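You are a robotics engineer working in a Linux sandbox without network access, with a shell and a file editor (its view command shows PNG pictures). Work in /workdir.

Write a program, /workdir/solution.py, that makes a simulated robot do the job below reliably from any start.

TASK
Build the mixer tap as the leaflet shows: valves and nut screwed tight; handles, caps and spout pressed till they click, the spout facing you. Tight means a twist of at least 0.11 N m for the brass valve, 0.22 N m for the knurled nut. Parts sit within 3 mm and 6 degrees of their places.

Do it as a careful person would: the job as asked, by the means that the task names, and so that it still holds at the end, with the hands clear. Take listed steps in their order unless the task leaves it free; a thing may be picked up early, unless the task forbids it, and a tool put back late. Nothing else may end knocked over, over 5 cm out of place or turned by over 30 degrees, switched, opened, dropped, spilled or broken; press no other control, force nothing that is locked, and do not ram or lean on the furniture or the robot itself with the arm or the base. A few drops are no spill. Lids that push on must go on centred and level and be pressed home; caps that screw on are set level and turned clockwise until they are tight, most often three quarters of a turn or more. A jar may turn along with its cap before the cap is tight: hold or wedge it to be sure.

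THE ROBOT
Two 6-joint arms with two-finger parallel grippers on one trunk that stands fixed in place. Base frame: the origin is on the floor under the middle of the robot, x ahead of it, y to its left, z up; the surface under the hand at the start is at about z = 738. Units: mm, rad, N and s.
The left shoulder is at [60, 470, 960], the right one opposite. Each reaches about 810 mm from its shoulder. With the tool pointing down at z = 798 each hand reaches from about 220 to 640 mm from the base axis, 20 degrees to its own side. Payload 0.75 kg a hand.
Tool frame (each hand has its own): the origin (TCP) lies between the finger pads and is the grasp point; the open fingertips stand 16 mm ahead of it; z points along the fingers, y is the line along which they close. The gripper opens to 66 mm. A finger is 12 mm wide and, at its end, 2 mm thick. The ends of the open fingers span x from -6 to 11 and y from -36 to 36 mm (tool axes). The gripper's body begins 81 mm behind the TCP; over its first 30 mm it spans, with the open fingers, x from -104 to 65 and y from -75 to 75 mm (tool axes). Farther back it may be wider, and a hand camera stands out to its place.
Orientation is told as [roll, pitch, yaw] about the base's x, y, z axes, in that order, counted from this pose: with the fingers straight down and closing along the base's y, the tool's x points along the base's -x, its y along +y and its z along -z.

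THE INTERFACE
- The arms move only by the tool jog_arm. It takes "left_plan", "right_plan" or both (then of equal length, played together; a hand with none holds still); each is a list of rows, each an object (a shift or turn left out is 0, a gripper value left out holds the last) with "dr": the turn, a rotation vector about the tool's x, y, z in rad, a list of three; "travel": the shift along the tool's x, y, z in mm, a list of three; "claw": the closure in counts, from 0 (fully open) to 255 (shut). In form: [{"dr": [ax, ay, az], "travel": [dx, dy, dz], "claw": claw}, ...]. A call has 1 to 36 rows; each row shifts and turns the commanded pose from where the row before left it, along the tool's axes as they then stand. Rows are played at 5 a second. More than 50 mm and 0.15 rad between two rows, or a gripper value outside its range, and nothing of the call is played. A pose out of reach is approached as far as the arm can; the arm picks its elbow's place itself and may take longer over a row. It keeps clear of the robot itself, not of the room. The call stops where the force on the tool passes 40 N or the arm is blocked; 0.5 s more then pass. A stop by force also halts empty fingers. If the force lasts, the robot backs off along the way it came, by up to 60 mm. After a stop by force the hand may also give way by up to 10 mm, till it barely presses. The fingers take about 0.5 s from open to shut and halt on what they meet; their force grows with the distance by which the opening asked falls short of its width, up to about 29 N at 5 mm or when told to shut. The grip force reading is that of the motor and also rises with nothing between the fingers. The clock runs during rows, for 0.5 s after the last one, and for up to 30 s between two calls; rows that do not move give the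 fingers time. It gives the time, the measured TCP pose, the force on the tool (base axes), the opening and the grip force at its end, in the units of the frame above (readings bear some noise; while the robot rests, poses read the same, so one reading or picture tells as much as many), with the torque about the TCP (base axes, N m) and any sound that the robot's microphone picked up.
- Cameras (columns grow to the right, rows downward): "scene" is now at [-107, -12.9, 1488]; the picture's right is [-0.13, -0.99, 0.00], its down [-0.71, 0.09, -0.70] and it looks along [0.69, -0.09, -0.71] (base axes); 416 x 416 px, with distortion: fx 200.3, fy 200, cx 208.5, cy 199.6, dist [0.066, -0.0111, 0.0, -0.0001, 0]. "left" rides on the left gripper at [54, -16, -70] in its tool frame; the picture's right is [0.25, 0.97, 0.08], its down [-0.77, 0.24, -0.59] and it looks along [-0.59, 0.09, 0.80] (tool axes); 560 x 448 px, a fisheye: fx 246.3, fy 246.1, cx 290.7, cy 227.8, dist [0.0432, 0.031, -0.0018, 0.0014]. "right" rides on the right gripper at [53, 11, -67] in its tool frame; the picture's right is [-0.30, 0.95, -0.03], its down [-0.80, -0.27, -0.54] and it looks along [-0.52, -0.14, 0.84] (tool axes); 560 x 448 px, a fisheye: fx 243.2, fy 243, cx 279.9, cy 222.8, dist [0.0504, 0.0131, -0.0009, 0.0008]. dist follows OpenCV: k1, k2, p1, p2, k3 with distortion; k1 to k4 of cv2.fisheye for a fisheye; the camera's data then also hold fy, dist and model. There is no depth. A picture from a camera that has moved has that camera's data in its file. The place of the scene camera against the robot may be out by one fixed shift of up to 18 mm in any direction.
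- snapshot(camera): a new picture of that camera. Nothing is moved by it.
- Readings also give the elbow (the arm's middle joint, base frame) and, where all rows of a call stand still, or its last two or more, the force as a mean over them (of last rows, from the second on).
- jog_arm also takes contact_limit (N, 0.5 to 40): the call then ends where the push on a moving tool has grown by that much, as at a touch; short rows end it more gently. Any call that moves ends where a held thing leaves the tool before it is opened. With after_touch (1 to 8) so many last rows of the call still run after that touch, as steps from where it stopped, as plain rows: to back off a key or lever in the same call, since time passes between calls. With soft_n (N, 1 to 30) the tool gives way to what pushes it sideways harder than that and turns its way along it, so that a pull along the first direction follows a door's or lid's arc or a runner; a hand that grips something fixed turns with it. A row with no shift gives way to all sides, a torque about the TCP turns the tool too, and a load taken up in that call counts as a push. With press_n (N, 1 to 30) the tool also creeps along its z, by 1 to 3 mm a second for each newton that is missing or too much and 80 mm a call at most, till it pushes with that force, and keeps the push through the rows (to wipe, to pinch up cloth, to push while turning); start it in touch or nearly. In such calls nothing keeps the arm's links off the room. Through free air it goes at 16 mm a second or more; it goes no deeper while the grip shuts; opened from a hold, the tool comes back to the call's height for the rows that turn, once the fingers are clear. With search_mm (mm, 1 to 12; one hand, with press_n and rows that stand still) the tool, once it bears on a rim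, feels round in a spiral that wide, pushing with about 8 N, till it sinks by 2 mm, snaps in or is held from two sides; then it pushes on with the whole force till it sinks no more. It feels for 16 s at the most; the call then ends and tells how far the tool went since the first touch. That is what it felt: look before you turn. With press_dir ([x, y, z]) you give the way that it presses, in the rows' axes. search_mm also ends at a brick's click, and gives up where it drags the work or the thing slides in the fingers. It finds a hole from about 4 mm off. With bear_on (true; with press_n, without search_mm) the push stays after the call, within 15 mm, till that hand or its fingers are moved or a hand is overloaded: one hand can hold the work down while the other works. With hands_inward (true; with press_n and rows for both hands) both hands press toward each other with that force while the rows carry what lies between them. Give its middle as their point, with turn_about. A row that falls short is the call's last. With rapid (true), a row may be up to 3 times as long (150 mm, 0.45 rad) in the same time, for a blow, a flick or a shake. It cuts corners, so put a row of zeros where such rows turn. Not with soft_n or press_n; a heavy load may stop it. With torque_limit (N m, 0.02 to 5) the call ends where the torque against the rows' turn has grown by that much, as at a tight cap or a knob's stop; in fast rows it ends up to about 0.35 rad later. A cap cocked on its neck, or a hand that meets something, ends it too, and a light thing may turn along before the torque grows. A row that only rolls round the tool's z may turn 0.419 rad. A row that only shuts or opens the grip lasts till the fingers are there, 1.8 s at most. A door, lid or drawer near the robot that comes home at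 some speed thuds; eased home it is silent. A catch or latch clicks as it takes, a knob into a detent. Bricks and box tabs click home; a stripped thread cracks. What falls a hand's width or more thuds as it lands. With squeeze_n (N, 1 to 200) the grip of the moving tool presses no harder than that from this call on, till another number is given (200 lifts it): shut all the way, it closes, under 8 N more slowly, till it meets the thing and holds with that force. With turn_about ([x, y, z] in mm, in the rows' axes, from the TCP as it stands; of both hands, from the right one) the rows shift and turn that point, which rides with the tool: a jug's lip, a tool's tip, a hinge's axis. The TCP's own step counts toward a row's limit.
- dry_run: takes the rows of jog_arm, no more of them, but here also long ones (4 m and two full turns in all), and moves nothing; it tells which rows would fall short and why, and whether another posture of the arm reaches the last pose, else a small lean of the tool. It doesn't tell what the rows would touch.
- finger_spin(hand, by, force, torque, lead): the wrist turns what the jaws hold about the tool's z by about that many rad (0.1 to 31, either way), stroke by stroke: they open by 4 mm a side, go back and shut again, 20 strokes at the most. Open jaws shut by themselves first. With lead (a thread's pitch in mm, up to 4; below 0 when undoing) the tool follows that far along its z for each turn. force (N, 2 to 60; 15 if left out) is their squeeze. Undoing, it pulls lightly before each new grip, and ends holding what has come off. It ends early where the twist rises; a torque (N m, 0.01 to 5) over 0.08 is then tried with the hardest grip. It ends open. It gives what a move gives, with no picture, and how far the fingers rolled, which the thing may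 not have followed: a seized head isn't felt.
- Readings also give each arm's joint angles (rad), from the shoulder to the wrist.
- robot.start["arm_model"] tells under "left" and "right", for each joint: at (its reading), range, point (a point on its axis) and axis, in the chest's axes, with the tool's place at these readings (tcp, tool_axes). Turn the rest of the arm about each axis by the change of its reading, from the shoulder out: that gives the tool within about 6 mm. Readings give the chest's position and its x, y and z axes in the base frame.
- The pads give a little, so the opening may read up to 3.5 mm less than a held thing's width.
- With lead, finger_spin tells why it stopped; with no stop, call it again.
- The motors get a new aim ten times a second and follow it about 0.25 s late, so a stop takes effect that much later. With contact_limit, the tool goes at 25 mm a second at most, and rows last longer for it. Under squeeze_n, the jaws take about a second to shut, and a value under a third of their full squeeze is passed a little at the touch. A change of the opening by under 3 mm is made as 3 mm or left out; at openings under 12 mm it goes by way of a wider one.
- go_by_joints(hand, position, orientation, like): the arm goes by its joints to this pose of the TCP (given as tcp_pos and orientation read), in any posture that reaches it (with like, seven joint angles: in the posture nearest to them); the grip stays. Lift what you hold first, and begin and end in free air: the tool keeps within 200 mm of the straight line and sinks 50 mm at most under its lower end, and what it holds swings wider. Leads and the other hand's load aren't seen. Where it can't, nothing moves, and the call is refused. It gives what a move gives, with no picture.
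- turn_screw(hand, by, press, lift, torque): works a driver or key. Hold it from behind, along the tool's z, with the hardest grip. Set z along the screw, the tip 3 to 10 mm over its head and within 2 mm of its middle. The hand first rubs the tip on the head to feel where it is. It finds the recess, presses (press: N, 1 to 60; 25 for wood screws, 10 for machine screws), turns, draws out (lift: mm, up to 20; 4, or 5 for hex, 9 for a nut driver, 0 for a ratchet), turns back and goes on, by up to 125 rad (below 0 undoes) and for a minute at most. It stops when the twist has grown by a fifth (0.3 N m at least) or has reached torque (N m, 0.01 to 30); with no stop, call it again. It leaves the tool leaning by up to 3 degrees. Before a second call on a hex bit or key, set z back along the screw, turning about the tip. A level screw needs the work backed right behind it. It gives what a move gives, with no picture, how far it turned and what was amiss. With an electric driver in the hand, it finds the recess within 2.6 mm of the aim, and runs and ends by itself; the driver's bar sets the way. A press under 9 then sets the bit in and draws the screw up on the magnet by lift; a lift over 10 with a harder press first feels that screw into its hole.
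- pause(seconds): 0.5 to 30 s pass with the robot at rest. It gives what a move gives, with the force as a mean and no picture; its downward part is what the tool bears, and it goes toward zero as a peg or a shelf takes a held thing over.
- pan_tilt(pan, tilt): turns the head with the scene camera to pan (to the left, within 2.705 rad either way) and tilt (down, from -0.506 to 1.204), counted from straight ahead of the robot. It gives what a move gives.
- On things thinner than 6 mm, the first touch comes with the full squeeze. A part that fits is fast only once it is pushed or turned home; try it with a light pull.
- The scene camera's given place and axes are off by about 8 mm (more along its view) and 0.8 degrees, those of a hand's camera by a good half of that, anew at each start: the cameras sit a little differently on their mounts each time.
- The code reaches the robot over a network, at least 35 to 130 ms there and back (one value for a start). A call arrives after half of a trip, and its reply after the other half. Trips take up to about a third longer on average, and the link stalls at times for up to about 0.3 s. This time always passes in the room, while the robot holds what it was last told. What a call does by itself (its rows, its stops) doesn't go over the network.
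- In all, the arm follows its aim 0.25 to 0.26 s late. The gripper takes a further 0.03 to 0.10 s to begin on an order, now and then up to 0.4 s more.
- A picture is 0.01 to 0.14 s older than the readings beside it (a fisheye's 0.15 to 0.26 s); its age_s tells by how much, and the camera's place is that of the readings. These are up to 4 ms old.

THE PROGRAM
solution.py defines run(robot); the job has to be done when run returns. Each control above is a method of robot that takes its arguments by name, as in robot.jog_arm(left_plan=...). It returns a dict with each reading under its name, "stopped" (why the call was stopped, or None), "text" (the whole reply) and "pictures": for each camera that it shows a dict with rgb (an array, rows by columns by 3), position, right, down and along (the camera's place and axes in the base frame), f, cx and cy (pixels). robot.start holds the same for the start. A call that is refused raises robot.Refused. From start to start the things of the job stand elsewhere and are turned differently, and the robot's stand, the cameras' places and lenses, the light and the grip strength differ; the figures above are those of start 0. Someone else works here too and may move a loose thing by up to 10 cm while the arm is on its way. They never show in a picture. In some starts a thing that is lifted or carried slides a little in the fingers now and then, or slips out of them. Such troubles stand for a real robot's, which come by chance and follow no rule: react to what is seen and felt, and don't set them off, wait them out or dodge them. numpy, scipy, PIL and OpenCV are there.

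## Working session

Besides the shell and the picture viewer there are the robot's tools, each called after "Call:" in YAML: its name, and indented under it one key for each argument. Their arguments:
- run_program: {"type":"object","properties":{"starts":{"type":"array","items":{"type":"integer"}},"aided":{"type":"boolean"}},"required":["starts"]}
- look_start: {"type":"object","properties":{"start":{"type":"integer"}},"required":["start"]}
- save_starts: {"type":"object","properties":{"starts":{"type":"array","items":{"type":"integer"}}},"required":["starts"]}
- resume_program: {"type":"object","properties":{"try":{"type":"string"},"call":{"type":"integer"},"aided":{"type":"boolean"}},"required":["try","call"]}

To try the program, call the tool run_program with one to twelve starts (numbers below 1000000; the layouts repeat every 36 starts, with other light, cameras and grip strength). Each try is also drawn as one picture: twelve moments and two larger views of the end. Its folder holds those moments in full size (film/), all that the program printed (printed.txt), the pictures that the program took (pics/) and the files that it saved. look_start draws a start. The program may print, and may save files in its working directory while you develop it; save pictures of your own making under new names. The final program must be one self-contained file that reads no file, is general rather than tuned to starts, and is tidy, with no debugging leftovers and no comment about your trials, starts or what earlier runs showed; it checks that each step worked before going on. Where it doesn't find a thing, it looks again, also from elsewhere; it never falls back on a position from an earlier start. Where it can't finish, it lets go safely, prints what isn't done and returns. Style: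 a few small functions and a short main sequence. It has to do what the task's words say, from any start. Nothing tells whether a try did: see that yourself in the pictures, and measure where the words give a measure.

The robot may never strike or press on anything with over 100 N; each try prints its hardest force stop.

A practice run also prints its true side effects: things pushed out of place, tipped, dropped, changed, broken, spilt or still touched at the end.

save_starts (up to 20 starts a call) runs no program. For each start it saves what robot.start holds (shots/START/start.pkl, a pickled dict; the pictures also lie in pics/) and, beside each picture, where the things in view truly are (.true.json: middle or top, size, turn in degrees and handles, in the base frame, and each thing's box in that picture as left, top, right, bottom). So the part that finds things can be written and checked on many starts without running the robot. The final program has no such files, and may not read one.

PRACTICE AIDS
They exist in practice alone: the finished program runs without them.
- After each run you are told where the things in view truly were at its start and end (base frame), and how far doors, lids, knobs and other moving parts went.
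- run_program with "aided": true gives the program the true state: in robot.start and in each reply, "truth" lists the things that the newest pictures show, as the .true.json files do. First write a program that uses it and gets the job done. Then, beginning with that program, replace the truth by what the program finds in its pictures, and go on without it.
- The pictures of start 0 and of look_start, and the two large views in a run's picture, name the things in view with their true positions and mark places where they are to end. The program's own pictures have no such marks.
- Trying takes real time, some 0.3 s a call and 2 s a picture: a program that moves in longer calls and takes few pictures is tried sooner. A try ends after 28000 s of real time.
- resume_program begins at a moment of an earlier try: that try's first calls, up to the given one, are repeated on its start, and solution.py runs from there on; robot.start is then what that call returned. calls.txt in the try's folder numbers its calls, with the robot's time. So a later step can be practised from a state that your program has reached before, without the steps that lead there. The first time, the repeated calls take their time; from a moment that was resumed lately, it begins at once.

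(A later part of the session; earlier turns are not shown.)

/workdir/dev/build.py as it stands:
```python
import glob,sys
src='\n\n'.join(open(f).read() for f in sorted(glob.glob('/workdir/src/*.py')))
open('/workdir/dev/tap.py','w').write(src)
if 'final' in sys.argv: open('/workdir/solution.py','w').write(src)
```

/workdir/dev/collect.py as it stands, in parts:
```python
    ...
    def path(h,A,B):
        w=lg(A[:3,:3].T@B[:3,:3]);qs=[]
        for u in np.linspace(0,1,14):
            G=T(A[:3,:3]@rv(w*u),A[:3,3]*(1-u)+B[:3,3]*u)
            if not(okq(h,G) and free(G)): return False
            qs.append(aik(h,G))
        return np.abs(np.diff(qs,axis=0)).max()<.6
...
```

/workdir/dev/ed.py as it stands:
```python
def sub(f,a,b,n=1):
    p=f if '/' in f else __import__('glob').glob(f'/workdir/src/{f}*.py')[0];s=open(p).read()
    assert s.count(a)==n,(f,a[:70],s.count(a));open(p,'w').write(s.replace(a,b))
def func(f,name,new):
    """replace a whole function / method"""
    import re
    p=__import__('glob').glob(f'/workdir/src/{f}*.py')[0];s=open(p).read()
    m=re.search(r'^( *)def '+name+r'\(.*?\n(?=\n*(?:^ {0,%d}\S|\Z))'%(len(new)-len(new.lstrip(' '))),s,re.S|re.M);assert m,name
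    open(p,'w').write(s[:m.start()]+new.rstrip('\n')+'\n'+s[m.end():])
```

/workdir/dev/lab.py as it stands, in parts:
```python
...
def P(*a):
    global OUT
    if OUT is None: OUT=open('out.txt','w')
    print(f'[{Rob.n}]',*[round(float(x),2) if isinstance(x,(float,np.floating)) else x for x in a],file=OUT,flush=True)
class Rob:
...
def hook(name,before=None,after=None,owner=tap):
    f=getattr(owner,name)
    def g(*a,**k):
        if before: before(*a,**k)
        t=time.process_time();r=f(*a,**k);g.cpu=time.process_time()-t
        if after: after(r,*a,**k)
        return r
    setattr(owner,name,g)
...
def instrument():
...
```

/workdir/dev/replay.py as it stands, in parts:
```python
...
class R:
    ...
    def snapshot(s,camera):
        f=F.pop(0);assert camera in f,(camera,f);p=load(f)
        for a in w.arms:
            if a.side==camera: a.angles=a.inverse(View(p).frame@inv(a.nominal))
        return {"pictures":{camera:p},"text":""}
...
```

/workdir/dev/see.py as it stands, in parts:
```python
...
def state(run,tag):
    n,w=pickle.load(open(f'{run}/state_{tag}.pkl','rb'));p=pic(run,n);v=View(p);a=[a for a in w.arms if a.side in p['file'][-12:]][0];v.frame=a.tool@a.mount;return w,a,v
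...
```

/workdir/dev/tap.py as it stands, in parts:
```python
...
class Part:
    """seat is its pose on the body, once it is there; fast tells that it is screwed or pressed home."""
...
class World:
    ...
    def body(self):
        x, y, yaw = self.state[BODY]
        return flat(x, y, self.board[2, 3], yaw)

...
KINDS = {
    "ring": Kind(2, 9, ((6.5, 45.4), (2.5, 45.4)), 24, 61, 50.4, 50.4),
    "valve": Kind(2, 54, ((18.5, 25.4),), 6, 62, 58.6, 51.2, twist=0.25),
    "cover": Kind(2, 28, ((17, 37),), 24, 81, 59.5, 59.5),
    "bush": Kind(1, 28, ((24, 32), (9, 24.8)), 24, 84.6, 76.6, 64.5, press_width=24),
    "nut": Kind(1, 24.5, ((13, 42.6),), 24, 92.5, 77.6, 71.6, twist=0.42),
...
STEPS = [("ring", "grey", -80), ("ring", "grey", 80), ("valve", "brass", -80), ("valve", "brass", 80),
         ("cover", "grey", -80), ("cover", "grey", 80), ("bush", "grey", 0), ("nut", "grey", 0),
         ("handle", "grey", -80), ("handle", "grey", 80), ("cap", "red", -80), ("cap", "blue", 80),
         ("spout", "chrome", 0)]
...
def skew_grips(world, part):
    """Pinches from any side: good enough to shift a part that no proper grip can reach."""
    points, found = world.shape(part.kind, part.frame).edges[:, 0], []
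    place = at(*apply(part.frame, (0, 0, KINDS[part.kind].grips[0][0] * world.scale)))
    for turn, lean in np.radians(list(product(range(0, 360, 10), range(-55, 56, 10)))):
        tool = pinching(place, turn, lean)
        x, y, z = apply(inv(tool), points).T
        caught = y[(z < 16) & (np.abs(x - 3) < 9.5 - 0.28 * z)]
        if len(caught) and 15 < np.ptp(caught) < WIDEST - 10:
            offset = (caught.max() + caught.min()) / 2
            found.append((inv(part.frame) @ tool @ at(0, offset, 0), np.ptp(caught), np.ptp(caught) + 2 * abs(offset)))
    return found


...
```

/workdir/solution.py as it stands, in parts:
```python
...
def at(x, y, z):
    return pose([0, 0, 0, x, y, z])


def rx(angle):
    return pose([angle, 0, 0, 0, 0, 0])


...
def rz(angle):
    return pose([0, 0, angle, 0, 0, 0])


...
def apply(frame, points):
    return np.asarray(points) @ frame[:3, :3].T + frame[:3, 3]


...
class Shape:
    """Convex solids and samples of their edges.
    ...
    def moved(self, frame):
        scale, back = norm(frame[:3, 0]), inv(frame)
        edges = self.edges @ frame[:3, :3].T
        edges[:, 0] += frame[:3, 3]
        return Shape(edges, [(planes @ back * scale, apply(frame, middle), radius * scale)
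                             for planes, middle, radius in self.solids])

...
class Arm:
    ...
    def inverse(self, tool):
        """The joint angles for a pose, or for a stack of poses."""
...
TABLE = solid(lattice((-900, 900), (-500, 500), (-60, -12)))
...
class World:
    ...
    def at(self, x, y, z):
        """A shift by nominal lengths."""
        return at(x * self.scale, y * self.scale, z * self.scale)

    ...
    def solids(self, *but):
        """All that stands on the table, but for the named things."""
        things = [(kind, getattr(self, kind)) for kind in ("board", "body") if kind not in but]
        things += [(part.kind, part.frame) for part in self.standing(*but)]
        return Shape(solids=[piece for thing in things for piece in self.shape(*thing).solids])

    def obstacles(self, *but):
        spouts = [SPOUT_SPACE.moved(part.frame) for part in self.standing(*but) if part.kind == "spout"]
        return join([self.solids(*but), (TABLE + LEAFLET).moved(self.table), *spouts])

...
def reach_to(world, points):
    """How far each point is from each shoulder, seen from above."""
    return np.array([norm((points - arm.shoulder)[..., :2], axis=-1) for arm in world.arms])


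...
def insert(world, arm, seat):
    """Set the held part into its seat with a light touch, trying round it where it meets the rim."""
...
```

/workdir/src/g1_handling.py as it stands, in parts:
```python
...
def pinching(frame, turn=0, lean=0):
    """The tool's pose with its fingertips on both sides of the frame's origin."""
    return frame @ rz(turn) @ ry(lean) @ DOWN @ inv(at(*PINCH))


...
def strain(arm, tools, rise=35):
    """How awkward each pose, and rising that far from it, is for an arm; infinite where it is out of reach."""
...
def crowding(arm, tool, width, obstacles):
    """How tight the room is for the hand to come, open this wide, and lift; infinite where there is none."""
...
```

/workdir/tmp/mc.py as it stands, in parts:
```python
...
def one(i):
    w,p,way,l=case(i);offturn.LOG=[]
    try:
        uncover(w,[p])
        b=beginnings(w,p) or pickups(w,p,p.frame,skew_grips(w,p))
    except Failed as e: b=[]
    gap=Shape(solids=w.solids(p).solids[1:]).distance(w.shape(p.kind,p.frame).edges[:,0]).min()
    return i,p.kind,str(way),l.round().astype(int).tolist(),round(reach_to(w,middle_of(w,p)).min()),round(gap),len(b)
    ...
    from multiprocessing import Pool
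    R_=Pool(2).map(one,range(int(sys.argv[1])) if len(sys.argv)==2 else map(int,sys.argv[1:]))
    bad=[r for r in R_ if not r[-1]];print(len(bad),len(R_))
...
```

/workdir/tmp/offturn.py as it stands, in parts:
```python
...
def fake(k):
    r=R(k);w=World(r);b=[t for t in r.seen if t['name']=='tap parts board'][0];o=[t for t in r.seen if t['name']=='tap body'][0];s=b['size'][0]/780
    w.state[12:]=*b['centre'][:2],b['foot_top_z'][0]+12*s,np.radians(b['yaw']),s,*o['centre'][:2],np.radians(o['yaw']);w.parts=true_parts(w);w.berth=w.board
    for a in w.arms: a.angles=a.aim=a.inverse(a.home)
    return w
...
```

```bash
cd /workdir; export OMP_NUM_THREADS=1 OPENBLAS_NUM_THREADS=1
grep -c skew_grips src/g1_handling.py; md5sum solution.py
cat > tmp/v262b.py <<'EOF'
import sys;sys.path[:0]=['/workdir/dev','/workdir/tmp']
from offturn import *
import offturn;offturn.LOG=[]
w=fake(10);w.state[17:20]=452,-130,-pi/2
v=[p for p in w.parts if p.kind=='valve'];w.parts.remove(v[0]);v=v[1];a=w.arms[1]
for yaw in (173,-7):
  v.frame=at(629,-71,743)@rz(np.radians(yaw))@rx(pi/2)@w.at(0,0,-27)
  place=at(*apply(v.frame,(0,0,18.5*w.scale)));print(yaw,reach_to(w,place[:3,3]))
  for ln in range(30,52,3):
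    t=pinching(place,np.radians(40),-np.radians(ln))
    print('  ',ln,round(float(strain(a,t)),1),a.inverse(t).round(2).tolist(),a.inverse(at(0,0,35)@t).round(2)[2],{n:round(float(crowding(a,t,38,o)),1) for n,o in dict(none=Shape(),sol=w.solids(v),tab=TABLE.moved(w.table),all=w.obstacles(v)).items()})
EOF
python tmp/v262b.py
sed -i 's/        b=beginnings(w,p)/        b=beginnings(w,p) or pickups(w,p,p.frame,skew_grips(w,p))/; s/range(int(sys.argv\[1\]))/range(int(sys.argv[1])) if len(sys.argv)==2 else map(int,sys.argv[1:])/' tmp/mc.py
time python tmp/mc.py 48 107 112 138 158 190 255 263 268 279 338 349 363 394 423 433 438 504 540 544 635 653 671
```

```text
2
2eabe6af9254f193387854c503c445d4  solution.py
173 [789.9 689.7]
   30 inf [0.59, 1.19, 0.68, 0.08, 0.75, -0.16] 0.7 {'none': 0.0, 'sol': 0.0, 'tab': 0.0, 'all': 0.0}
   33 3.1 [0.58, 1.15, 0.79, 0.1, 0.63, -0.18] 0.81 {'none': 0.0, 'sol': 0.0, 'tab': 0.0, 'all': 0.0}
   36 2.9 [0.58, 1.11, 0.88, 0.14, 0.52, -0.21] 0.9 {'none': 0.0, 'sol': 0.0, 'tab': 0.0, 'all': 0.0}
   39 3.5 [0.58, 1.09, 0.96, 0.18, 0.42, -0.26] 0.98 {'none': 0.0, 'sol': 0.0, 'tab': 0.0, 'all': 0.0}
   42 4.5 [0.58, 1.07, 1.03, 0.25, 0.33, -0.33] 1.05 {'none': 0.0, 'sol': 0.0, 'tab': 0.0, 'all': 0.0}
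   45 inf [0.58, 1.06, 1.08, 0.37, 0.24, -0.45] 1.11 {'none': 0.0, 'sol': inf, 'tab': 0.0, 'all': inf}
   48 inf [0.58, 1.05, 1.13, 0.63, 0.16, -0.7] 1.16 {'none': 0.0, 'sol': inf, 'tab': 0.0, 'all': inf}
   51 inf [0.57, 1.05, 1.17, 1.22, 0.1, -1.3] 1.2 {'none': 0.0, 'sol': inf, 'tab': 0.0, 'all': inf}
-7 [780.4 700.3]
   30 inf [0.61, 1.28, 0.51, 0.06, 0.84, -0.12] 0.53 {'none': 0.0, 'sol': 0.0, 'tab': 0.0, 'all': 0.0}
   33 inf [0.61, 1.21, 0.66, 0.08, 0.7, -0.14] 0.68 {'none': 0.0, 'sol': 0.0, 'tab': 0.0, 'all': 0.0}
   36 3.5 [0.6, 1.17, 0.77, 0.1, 0.58, -0.16] 0.79 {'none': 0.0, 'sol': 0.0, 'tab': 0.0, 'all': 0.0}
   39 3.7 [0.6, 1.14, 0.86, 0.13, 0.47, -0.19] 0.88 {'none': 0.0, 'sol': 0.0, 'tab': 0.0, 'all': 0.0}
   42 4.2 [0.6, 1.11, 0.94, 0.18, 0.37, -0.24] 0.96 {'none': 0.0, 'sol': 0.0, 'tab': 0.0, 'all': 0.0}
   45 inf [0.6, 1.1, 1.0, 0.26, 0.27, -0.32] 1.03 {'none': 0.0, 'sol': inf, 'tab': 0.0, 'all': inf}
   48 inf [0.6, 1.09, 1.05, 0.42, 0.18, -0.48] 1.08 {'none': 0.0, 'sol': inf, 'tab': 0.0, 'all': inf}
   51 inf [0.6, 1.08, 1.1, 0.81, 0.11, -0.88] 1.13 {'none': 0.0, 'sol': inf, 'tab': 0.0, 'all': inf}
12 23
48 cap down [301, -150, 14] 277 30 0
107 cap down [254, -220, 14] 244 30 0
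138 bush down [-146, 133, 13] 743 25 0
190 valve side [16, 174, 11] 666 30 0
255 handle down [339, -27, 11] 278 8 0
263 cover down [-5, 139, 13] 704 30 0
349 ring up [261, -225, 12] 233 30 0
423 valve side [-58, 183, 11] 729 30 0
438 ring up [-153, 180, 12] 692 30 0
504 cover up [-86, 213, 14] 774 30 0
635 cover up [35, -225, 13] 392 30 0
653 handle up [-8, 128, 12] 701 30 0
real	0m42.442s
user	1m9.046s
sys	0m0.168s
```

```bash
cd /workdir; export OMP_NUM_THREADS=1 OPENBLAS_NUM_THREADS=1; md5sum solution.py tmp/solution_058.py
python - <<'EOF'
import sys;sys.path.insert(0,'/workdir/dev')
from ed import *
sub('g1','range(-55, 56, 10)','range(-42, 43, 6)')
EOF
python dev/build.py; timeout 200 python tmp/v262.py | sed 's/np.float64//g' | cut -c1-230
```

```text
2eabe6af9254f193387854c503c445d4  solution.py
2eabe6af9254f193387854c503c445d4  tmp/solution_058.py
173 0 13 0.6 [('r', (31.4), (26.3), 42, 'skew', 23, 'tilt', 0), ('r', (31.5), (26.3), 42, 'skew', -23, 'tilt', 0), ('r', (35.3), (28.5), 36, 'skew', -33, 'tilt', 0), ('r', (35.7), (28.8), 36, 'skew', 33, 'tilt', 0), ('r', (36.5), 
   ('r', (37.6), (26.3), 42, 'skew', 23, 'tilt', 0) 8.271489381790161
-7 0 6 0.5 [('r', (31.2), (27.0), 42, 'skew', -33, 'tilt', 0), ('r', (37.0), (33.0), 36, 'skew', -43, 'tilt', 0), ('r', (41.0), (35.2), 42, 'skew', -43, 'tilt', 0), ('r', (46.4), (40.1), 36, 'skew', -53, 'tilt', 0), ('r', (52.7), 
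   ('r', (37.0), (27.0), 42, 'skew', -33, 'tilt', 0) 5.973798751831055
150 2 15 0.5 [('r', (26.8), (23.4), 42, 'skew', 0, 'tilt', 0), ('r', (27.0), (23.4), 42, 'skew', 0, 'tilt', 0), ('r', (27.3), (23.4), 36, 'skew', 0, 'tilt', 0), ('r', (27.6), (24.6), 36, 'skew', 10, 'tilt', 0), ('r', (28.7), (24.6
   ('r', (8.0), (23.8), 40, 'skew', 0, 'tilt', 0) 3.804232597351074
200 1 16 0.6 [('r', (41.0), (32.2), 42, 'skew', 50, 'tilt', 0), ('r', (41.1), (32.2), 42, 'skew', -50, 'tilt', 0), ('r', (41.6), (35.7), 36, 'skew', 60, 'tilt', 0), ('r', (42.0), (35.7), 42, 'skew', 60, 'tilt', 0), ('r', (43.1), (
   ('r', (8.7), (50.5), 40, 'skew', 90, 'tilt', 0) 8.607167720794678
```

```bash
cd /workdir; python dev/build.py final; awk 'length>120' solution.py | wc -l; python -c "import solution; print('ok')"; diff tmp/solution_058.py solution.py; cp solution.py tmp/solution_059.py; md5sum solution.py
```

```text
0
ok
796a797
>         """What the arms keep off. The leaflet can't begin before a part that lies behind the board."""
798c799,800
<         return join([self.solids(*but), (TABLE + LEAFLET).moved(self.table), *spouts])
---
>         back = sum(np.clip(apply(inv(self.table), middle_of(self, part))[1] - 150, 0, 60) for part in but)
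>         return join([self.solids(*but), (TABLE + LEAFLET).moved(self.table @ at(0, back, 0)), *spouts])
1127a1130,1143
> def skew_grips(world, part):
>     """Pinches from any side: good enough to shift a part that no proper grip can reach."""
>     points, found = world.shape(part.kind, part.frame).edges[:, 0], []
>     place = at(*apply(part.frame, (0, 0, KINDS[part.kind].grips[0][0] * world.scale)))
>     for turn, lean in np.radians(list(product(range(0, 360, 10), range(-42, 43, 6)))):
>         tool = pinching(place, turn, lean)
>         x, y, z = apply(inv(tool), points).T
>         caught = y[(z < 16) & (np.abs(x - 3) < 9.5 - 0.28 * z)]
>         if len(caught) and 15 < np.ptp(caught) < WIDEST - 10:
>             offset = (caught.max() + caught.min()) / 2
>             found.append((inv(part.frame) @ tool @ at(0, offset, 0), np.ptp(caught), np.ptp(caught) + 2 * abs(offset)))
>     return found
> 
> 
1211c1227,1228
<     starts, grips, best = beginnings(world, part), grips_of(world, part), (np.inf, None)
---
>     starts = beginnings(world, part) or pickups(world, part, part.frame, skew_grips(world, part))
>     grips, best = grips_of(world, part), (np.inf, None)
c02b4507715febcfcc1b3d949e79ae61  solution.py
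```

Call:
run_program:
  starts: [262,298]

```text
start 262: the program ran to its end; ended at 1735 s after 838 calls; force stops 0; side effects: none; picture: runs/059_start262/film.png
truly, at the start (base frame, mm): tap body middle [441.0, -176.0, 783.0], turned -172.0 degrees; trim ring middle [345.0, 72.0, 755.0], turned -87.0 degrees; valve cover middle [355.0, -46.0, 757.0], turned 154.0 degrees; trim ring middle [366.0, -282.0, 755.0], turned -87.0 degrees; valve cover middle [512.0, -299.0, 757.0], turned 29.0 degrees; nylon bush middle [305.0, 205.0, 757.0], turned 25.0 degrees; brass valve middle [482.0, 24.0, 754.0], turned 177.0 degrees; cross handle middle [390.0, 212.0, 755.0], turned -70.0 degrees; red cap middle [340.0, 147.0, 758.0], turned -87.0 degrees; brass valve middle [564.0, -61.0, 754.0], turned -150.0 degrees; cross handle middle [585.0, -382.0, 755.0], turned 154.0 degrees; blue cap middle [371.0, -357.0, 758.0], turned -87.0 degrees; knurled nut middle [506.0, 248.0, 755.0], turned 72.0 degrees; curved spout middle [435.0, -424.0, 831.0], turned -86.0 degrees; tap parts board middle [444.0, -100.0, 752.0], turned -87.0 degrees
truly, at the end (base frame, mm): tap body middle [445.0, -127.0, 783.0], turned -91.0 degrees; trim ring middle [446.0, -52.0, 795.0], turned -104.0 degrees; valve cover middle [446.0, -51.0, 813.0], turned 139.0 degrees; trim ring middle [445.0, -202.0, 795.0], turned -80.0 degrees; valve cover middle [445.0, -202.0, 813.0], turned 45.0 degrees; cross handle middle [445.0, -202.0, 838.0], turned -178.0 degrees; red cap middle [446.0, -52.0, 853.0], turned -107.0 degrees; cross handle middle [446.0, -52.0, 838.0], turned 179.0 degrees; blue cap middle [445.0, -202.0, 853.0], turned -141.0 degrees; knurled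 nut middle [445.0, -127.0, 822.0], turned -169.0 degrees; curved spout middle [401.0, -127.0, 895.0], turned -90.0 degrees; blue tray middle [441.0, 641.0, 752.0], turned -94.0 degrees
Trouble: the arm was stopped (stopped in row 7 (right hand): the held thing left the tool; the commanded pose is now the measured one).

start 298: the program ran to its end; ended at 1901 s after 885 calls; force stops 0; side effects: none; picture: runs/059_start298/film.png
truly, at the start (base frame, mm): tap body middle [441.0, -176.0, 783.0], turned -172.0 degrees; trim ring middle [345.0, 72.0, 755.0], turned -87.0 degrees; valve cover middle [355.0, -46.0, 757.0], turned 154.0 degrees; trim ring middle [366.0, -282.0, 755.0], turned -87.0 degrees; valve cover middle [512.0, -299.0, 757.0], turned 29.0 degrees; nylon bush middle [305.0, 205.0, 757.0], turned 25.0 degrees; brass valve middle [482.0, 24.0, 754.0], turned 177.0 degrees; cross handle middle [390.0, 212.0, 755.0], turned -70.0 degrees; red cap middle [340.0, 147.0, 758.0], turned -87.0 degrees; brass valve middle [564.0, -61.0, 754.0], turned -150.0 degrees; cross handle middle [584.0, -382.0, 755.0], turned 154.0 degrees; blue cap middle [371.0, -357.0, 758.0], turned -87.0 degrees; knurled nut middle [506.0, 248.0, 755.0], turned 72.0 degrees; curved spout middle [435.0, -424.0, 831.0], turned -86.0 degrees; tap parts board middle [444.0, -100.0, 752.0], turned -87.0 degrees
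truly, at the end (base frame, mm): tap body middle [447.0, -132.0, 783.0], turned -91.0 degrees; trim ring middle [449.0, -57.0, 795.0], turned -114.0 degrees; valve cover middle [449.0, -57.0, 813.0], turned 146.0 degrees; trim ring middle [447.0, -207.0, 795.0], turned -84.0 degrees; valve cover middle [446.0, -207.0, 813.0], turned 43.0 degrees; cross handle middle [446.0, -207.0, 838.0], turned 179.0 degrees; red cap middle [449.0, -58.0, 853.0], turned -108.0 degrees; cross handle middle [449.0, -58.0, 838.0], turned 179.0 degrees; blue cap middle [446.0, -207.0, 853.0], turned -143.0 degrees; knurled nut middle [447.0, -132.0, 822.0], turned -167.0 degrees; curved spout middle [403.0, -131.0, 895.0], turned -91.0 degrees; blue tray middle [441.0, 641.0, 752.0], turned -94.0 degrees
Trouble: the valve is not where it was.
```

```bash
cd /workdir; md5sum solution.py tmp/solution_059.py; tail -3 runs/058_start262/calls.txt
cat > solution.py <<'EOF'
import sys;sys.path.insert(0,'/workdir/dev')
import lab,tap,traceback
def run(robot):
    lab.instrument();r=lab.Rob(robot)
    pics={s:robot.snapshot(camera=s)['pictures'][s] for s in ('left','right')}
    r.start=dict(robot.pause(seconds=0.5),pictures=pics)
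    try: tap.run(r)
    except Exception: lab.P('!! CRASH',traceback.format_exc())
EOF
```

```text
c02b4507715febcfcc1b3d949e79ae61  solution.py
c02b4507715febcfcc1b3d949e79ae61  tmp/solution_059.py
830 1740.5 s jog_arm
831 1743.9 s jog_arm
832 1744.9 s jog_arm
```

Call:
resume_program:
  try: "058_start262"
  call: 832

```text
start 262: the program ran to its end; ended at 2283 s after 272 calls; force stops 0; side effects: none; picture: runs/060_start262/film.png
truly, at the start (base frame, mm): tap body middle [441.0, -176.0, 783.0], turned -172.0 degrees; trim ring middle [345.0, 72.0, 755.0], turned -87.0 degrees; valve cover middle [355.0, -46.0, 757.0], turned 154.0 degrees; trim ring middle [366.0, -282.0, 755.0], turned -87.0 degrees; valve cover middle [512.0, -299.0, 757.0], turned 29.0 degrees; nylon bush middle [305.0, 205.0, 757.0], turned 25.0 degrees; brass valve middle [482.0, 24.0, 754.0], turned 177.0 degrees; cross handle middle [390.0, 212.0, 755.0], turned -70.0 degrees; red cap middle [340.0, 147.0, 758.0], turned -87.0 degrees; brass valve middle [564.0, -61.0, 754.0], turned -150.0 degrees; cross handle middle [585.0, -382.0, 755.0], turned 154.0 degrees; blue cap middle [371.0, -357.0, 758.0], turned -87.0 degrees; knurled nut middle [506.0, 248.0, 755.0], turned 72.0 degrees; curved spout middle [435.0, -424.0, 831.0], turned -86.0 degrees; tap parts board middle [444.0, -100.0, 752.0], turned -87.0 degrees
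truly, at the end (base frame, mm): tap body middle [452.0, -130.0, 783.0], turned -90.0 degrees; trim ring middle [452.0, -55.0, 795.0], turned -115.0 degrees; valve cover middle [353.0, -52.0, 757.0], turned 154.0 degrees; trim ring middle [453.0, -205.0, 795.0], turned -87.0 degrees; valve cover middle [510.0, -305.0, 757.0], turned 29.0 degrees; nylon bush middle [304.0, 199.0, 757.0], turned 25.0 degrees; brass valve middle [452.0, -56.0, 818.0], turned -159.0 degrees; cross handle middle [389.0, 206.0, 755.0], turned -70.0 degrees; red cap middle [339.0, 141.0, 758.0], turned -87.0 degrees; brass valve middle [629.0, -71.0, 743.0], turned 173.0 degrees; cross handle middle [583.0, -388.0, 755.0], turned 155.0 degrees; blue cap middle [369.0, -363.0, 758.0], turned -87.0 degrees; knurled nut middle [505.0, 242.0, 755.0], turned 71.0 degrees; curved spout middle [433.0, -430.0, 831.0], turned -86.0 degrees; blue tray middle [441.0, 641.0, 752.0], turned -94.0 degrees
```

```bash
cd /workdir; cp tmp/solution_059.py solution.py; md5sum solution.py; d=$(ls -d runs/060* | tail -1); echo $d; grep -nE "==|!!|pick|got|relay|found|shut|>>" $d/out.txt | head -40 | cut -c1-200
```

```text
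c02b4507715febcfcc1b3d949e79ae61  solution.py
runs/060_start262
4:[74] found 12 spo56 bus69 han55 cov55 cov57 han52 nut65 val63t90 val59 cap90 cap93 rin33t6 cpu 37
6:[136] found 12 spo58 cap92 cap85 nut64 bus64 val64 val61t90 cov57 cov53 han51 han49 rin35t6 cpu 21
8:[198] found 12 spo57 cap91 cap89 bus68 cov63 nut62 val59t90 cov57 han56 val55S han49 rin33t7 cpu 20
10:[260] found 12 val55S spo58 cap90 cap87 bus63 val62t90 nut62 cov56 han53 cov52 han51 rin34t8 cpu 19
11:[266] !! Trouble: not all parts are in sight.
12:[269] !! Not mounted: ring, ring, valve, valve, cover, cover, bush, nut, handle, handle, cap, cap, spout
```

```bash
cd /workdir; cat > solution.py <<'EOF'
import sys;sys.path.insert(0,'/workdir/dev')
import lab,tap,traceback
def run(robot):
    lab.instrument();r=lab.Rob(robot)
    pics={s:robot.snapshot(camera=s)['pictures'][s] for s in ('left','right')}
    r.start=dict(robot.pause(seconds=0.5),pictures=pics)
    def mounted(w,views):
        if not any(p.kind=='ring' for p in w.parts):
            for k,c,x in tap.STEPS[:3]:
                seat=w.at(x,0,tap.KINDS[k].level);w.parts.append(tap.Part(k,c,w.body@seat,seat,True))
    lab.hook('find_parts',before=mounted)
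    try: tap.run(r)
    except Exception: lab.P('!! CRASH',traceback.format_exc())
EOF
cp solution.py tmp/stub_resume262.py
```

```text
(no output)
```

Call:
resume_program:
  try: "058_start262"
  call: 832

```text
start 262: the program ran to its end; ended at 1852 s after 77 calls; force stops 0; side effects: none; picture: runs/061_start262/film.png
truly, at the start (base frame, mm): tap body middle [441.0, -176.0, 783.0], turned -172.0 degrees; trim ring middle [345.0, 72.0, 755.0], turned -87.0 degrees; valve cover middle [355.0, -46.0, 757.0], turned 154.0 degrees; trim ring middle [366.0, -282.0, 755.0], turned -87.0 degrees; valve cover middle [512.0, -299.0, 757.0], turned 29.0 degrees; nylon bush middle [305.0, 205.0, 757.0], turned 25.0 degrees; brass valve middle [482.0, 24.0, 754.0], turned 177.0 degrees; cross handle middle [390.0, 212.0, 755.0], turned -70.0 degrees; red cap middle [340.0, 147.0, 758.0], turned -87.0 degrees; brass valve middle [564.0, -61.0, 754.0], turned -150.0 degrees; cross handle middle [585.0, -382.0, 755.0], turned 154.0 degrees; blue cap middle [371.0, -357.0, 758.0], turned -87.0 degrees; knurled nut middle [506.0, 248.0, 755.0], turned 72.0 degrees; curved spout middle [435.0, -424.0, 831.0], turned -86.0 degrees; tap parts board middle [444.0, -100.0, 752.0], turned -87.0 degrees
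truly, at the end (base frame, mm): tap body middle [452.0, -130.0, 783.0], turned -90.0 degrees; trim ring middle [452.0, -55.0, 795.0], turned -115.0 degrees; valve cover middle [353.0, -52.0, 757.0], turned 154.0 degrees; trim ring middle [453.0, -205.0, 795.0], turned -87.0 degrees; valve cover middle [510.0, -305.0, 757.0], turned 29.0 degrees; nylon bush middle [304.0, 199.0, 757.0], turned 25.0 degrees; brass valve middle [452.0, -56.0, 818.0], turned -159.0 degrees; cross handle middle [389.0, 206.0, 755.0], turned -70.0 degrees; red cap middle [339.0, 141.0, 758.0], turned -87.0 degrees; brass valve middle [629.0, -71.0, 743.0], turned 173.0 degrees; cross handle middle [583.0, -388.0, 755.0], turned 155.0 degrees; blue cap middle [369.0, -363.0, 758.0], turned -87.0 degrees; knurled nut middle [505.0, 242.0, 755.0], turned 71.0 degrees; curved spout middle [433.0, -430.0, 831.0], turned -86.0 degrees; blue tray middle [441.0, 641.0, 752.0], turned -94.0 degrees
```

```bash
cd /workdir; cp tmp/solution_059.py solution.py; md5sum solution.py; d=$(ls -d runs/061* | tail -1); echo $d; head -50 $d/out.txt | cut -c1-200; grep -E "!!" $d/out.txt
```

```text
c02b4507715febcfcc1b3d949e79ae61  solution.py
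runs/061_start262
[8] calibrate 0.95
[16] calibrate 0.9
[74] survey 26 [ 441.3 -108.2  744.7   -1.5    0.9  450.5 -130.1    4.7]
[74] !! CRASH Traceback (most recent call last):
  File "solution.py", line 12, in run
    try: tap.run(r)
         ~~~~~~~^^^
  File "/workdir/dev/tap.py", line 2046, in run
    if tried(world, prepare):
       ~~~~~^^^^^^^^^^^^^^^^
  File "/workdir/dev/tap.py", line 2012, in tried
    job(world, *details)
    ~~~^^^^^^^^^^^^^^^^^
  File "/workdir/dev/tap.py", line 2037, in prepare
    if tried(world, look_round, attempt) and len(world.parts) == len(STEPS):
       ~~~~~^^^^^^^^^^^^^^^^^^^^^^^^^^^^
  File "/workdir/dev/tap.py", line 2012, in tried
    job(world, *details)
    ~~~^^^^^^^^^^^^^^^^^
  File "/workdir/dev/tap.py", line 1523, in look_round
    find_parts(world, views)
    ~~~~~~~~~~^^^^^^^^^^^^^^
  File "/workdir/dev/lab.py", line 60, in g
    t=time.process_time();r=f(*a,**k);g.cpu=time.process_time()-t
                            ~^^^^^^^^
  File "/workdir/dev/lab.py", line 61, in g
    if after: after(r,*a,**k)
              ~~~~~^^^^^^^^^^
  File "/workdir/dev/lab.py", line 97, in found
    P('found',len(w.parts),*[one(p) for p in w.parts if id(p) in M or (p.kind=='spout' and p.seat is None)],'cpu',round(tap.find_parts.cpu));keep(w,Rob.n)
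                                                                                                                        ^^^^^^^^^^^^^^^^^^
AttributeError: 'function' object has no attribute 'cpu'

[74] !! CRASH Traceback (most recent call last):
```

```bash
cd /workdir; sed -e 's/    lab.instrument();r=lab.Rob(robot)/    r=lab.Rob(robot)/' -e "s/    lab.hook('find_parts',before=mounted)/    lab.hook('find_parts',before=mounted);lab.instrument()/" tmp/stub_resume262.py > solution.py; cp solution.py tmp/stub_resume262b.py; cat solution.py
```

```text
import sys;sys.path.insert(0,'/workdir/dev')
import lab,tap,traceback
def run(robot):
    r=lab.Rob(robot)
    pics={s:robot.snapshot(camera=s)['pictures'][s] for s in ('left','right')}
    r.start=dict(robot.pause(seconds=0.5),pictures=pics)
    def mounted(w,views):
        if not any(p.kind=='ring' for p in w.parts):
            for k,c,x in tap.STEPS[:3]:
                seat=w.at(x,0,tap.KINDS[k].level);w.parts.append(tap.Part(k,c,w.body@seat,seat,True))
    lab.hook('find_parts',before=mounted);lab.instrument()
    try: tap.run(r)
    except Exception: lab.P('!! CRASH',traceback.format_exc())
```

Call:
resume_program:
  try: "058_start262"
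  call: 832

```text
start 262: the program ran to its end; ended at 3048 s after 615 calls; force stops 0; side effects: none; picture: runs/062_start262/film.png
truly, at the start (base frame, mm): tap body middle [441.0, -176.0, 783.0], turned -172.0 degrees; trim ring middle [345.0, 72.0, 755.0], turned -87.0 degrees; valve cover middle [355.0, -46.0, 757.0], turned 154.0 degrees; trim ring middle [366.0, -282.0, 755.0], turned -87.0 degrees; valve cover middle [512.0, -299.0, 757.0], turned 29.0 degrees; nylon bush middle [305.0, 205.0, 757.0], turned 25.0 degrees; brass valve middle [482.0, 24.0, 754.0], turned 177.0 degrees; cross handle middle [390.0, 212.0, 755.0], turned -70.0 degrees; red cap middle [340.0, 147.0, 758.0], turned -87.0 degrees; brass valve middle [564.0, -61.0, 754.0], turned -150.0 degrees; cross handle middle [585.0, -382.0, 755.0], turned 154.0 degrees; blue cap middle [371.0, -357.0, 758.0], turned -87.0 degrees; knurled nut middle [506.0, 248.0, 755.0], turned 72.0 degrees; curved spout middle [435.0, -424.0, 831.0], turned -86.0 degrees; tap parts board middle [444.0, -100.0, 752.0], turned -87.0 degrees
truly, at the end (base frame, mm): tap body middle [446.0, -126.0, 783.0], turned -90.0 degrees; trim ring middle [446.0, -51.0, 795.0], turned -115.0 degrees; valve cover middle [446.0, -52.0, 813.0], turned 161.0 degrees; trim ring middle [447.0, -201.0, 795.0], turned -87.0 degrees; valve cover middle [447.0, -201.0, 813.0], turned 51.0 degrees; cross handle middle [446.0, -52.0, 838.0], turned -1.0 degrees; red cap middle [446.0, -52.0, 853.0], turned -173.0 degrees; cross handle middle [446.0, -201.0, 838.0], turned -180.0 degrees; blue cap middle [446.0, -201.0, 853.0], turned -163.0 degrees; knurled nut middle [446.0, -126.0, 822.0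], turned -136.0 degrees; curved spout middle [402.0, -126.0, 895.0], turned -90.0 degrees; blue tray middle [441.0, 641.0, 752.0], turned -94.0 degrees
```

```bash
cd /workdir; cp tmp/solution_059.py solution.py; md5sum solution.py; d=$(ls -d runs/062* | tail -1); echo $d; head -50 $d/out.txt | cut -c1-200; grep -E "!!" $d/out.txt
```

```text
c02b4507715febcfcc1b3d949e79ae61  solution.py
runs/062_start262
[8] calibrate 0.95
[16] calibrate 0.9
[74] survey 26 [ 441.3 -108.4  744.8   -1.5    0.9  450.5 -130.2    4.7]
[74] found 13 spo56 bus68 han56 cov55 cov58 nut66 han52 val62t90 cap89 cap91 cpu 30
[74] == body t 1856.4
[74] slide by [-55.4  86.8] to [385.9 -21.7]
[86]    shut 31.2 33.0 [ 1.7 -2.6  4.1]
[87]    shut 31.0 32.8 [0.5 1.1 4.3]
[100] slid [398.7 -49.9] -89.08 [388.1 -27.1] -85.6 []
[100] == ring -80 t 1937.5
[100] == ring 80 t 1937.5
[100] == valve -80 t 1937.5
[100] == valve 80 t 1937.5
[100] relay to [-224.5  -70.3   11. ] y-91 t90.0 cpu 13.16
[100] pick right cost 37.03 leans 42 42 valve [ 55.5 240.9  -1.1] y-99 t90.0 
[104]    refit 0.48 valve [ 55.9 240.9  -0.9] y-100 t91.1 
[106]    refit 0.46 valve [ 52.1 244.9  -1.1] y-98 t90.9 
[110]    shut 25.2 33.0 [-7.3 -4.2  3.8]
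[111]    got -0.87 [ 0.3 -0.8 -0.6 -0.1 -0.1 -0.2]
[113]    hold 0.45 [15.1 -7.   0. ] valve [-221.9  -68.1   44.6] y-91 t89.4 
[118]    lower -1.28 of 3 [-0.2  2.  10.9] valve [-227.   -69.2    9.8] y-91 t89.2 
[121] pick left cost 10.34 leans 40 50 valve [-224.8  -68.8   11.2] y-91 t90.0 
[125]    refit 0.5 valve [-226.4  -72.2   10.8] y-92 t89.7 
[127]    refit 0.45 valve [-226.1  -72.4   10.7] y-92 t89.7 
[131]    shut 22.3 32.9 [-3.7  3.   2.9]
[132]    got -1.38 [ 0.1  0.6  1.4  0.  -0.2  0. ]
[135]    hold 0.59 [15.   0.4 21.9] valve [77.1 -1.7 94.6] y149 t0.8 
[137]    hold 0.59 [14.9  0.4 22. ] valve [77.1 -1.6 65.7] y150 t0.5 
[143]    lower -1.25 of 3.17 [-4.7  8.1 11.7] valve [79.9 -0.  57.2] y150 t0.3 
[147]    refit 0.55 valve [80.2  0.  56.5] y151 t0.2 
[147]    level 5.29 False
[158]    shut 19.4 33.3 [1.5 0.9 9.4]
[160]    roll 0.3 -2.09 tw 0.07 19.4 [-0.9 -0.2  8. ]
[161]    roll 4.63 2.53 tw 0.06 19.4 [2.7 2.  6.2]
[167]    shut 19.4 32.9 [0.1 0.4 6.7]
[169]    roll 0.3 -2.41 tw 0.06 19.4 [-1.4 -1.   7.2]
[170]    roll 4.96 2.53 tw 0.05 19.4 [-0.4 -1.1  6.1]
[175]    shut 19.4 32.5 [ 1.8  1.6 13.2]
[177]    roll 0.3 -2.41 tw 0.04 19.4 [-1.2 -2.3  8.6]
[178]    roll 4.95 2.53 tw 0.02 19.4 [3.2 3.6 3.7]
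[183]    shut 19.4 32.7 [1.  0.  6.5]
[185]    roll 0.3 -2.41 tw 0.06 19.4 [-1.6 -1.2  6.2]
[186]    roll 4.94 2.53 tw 0.01 19.4 [2.6 1.9 2.3]
[191]    shut 19.4 33.0 [0.6 0.3 2.5]
[193]    roll 0.3 -2.42 tw 0.04 19.4 [-2.9 -2.   7. ]
[194]    >> jog_arm stopped in row 7 (right hand): the torque grew by the amount asked
[194]    roll 4.96 -1.6 tw -0.21 19.4 [-0.6 -1.2  0. ]
[195]    roll 0.04 -1.59 tw 0.21 19.4 [-2.7 -1.  -3.3]
[196]    roll 0.04 -1.57 tw 0.32 19.4 [-1.6 -1.9 -2.1]
[204]    shut 19.4 32.8 [-0.1 -1.3  4. ]
```

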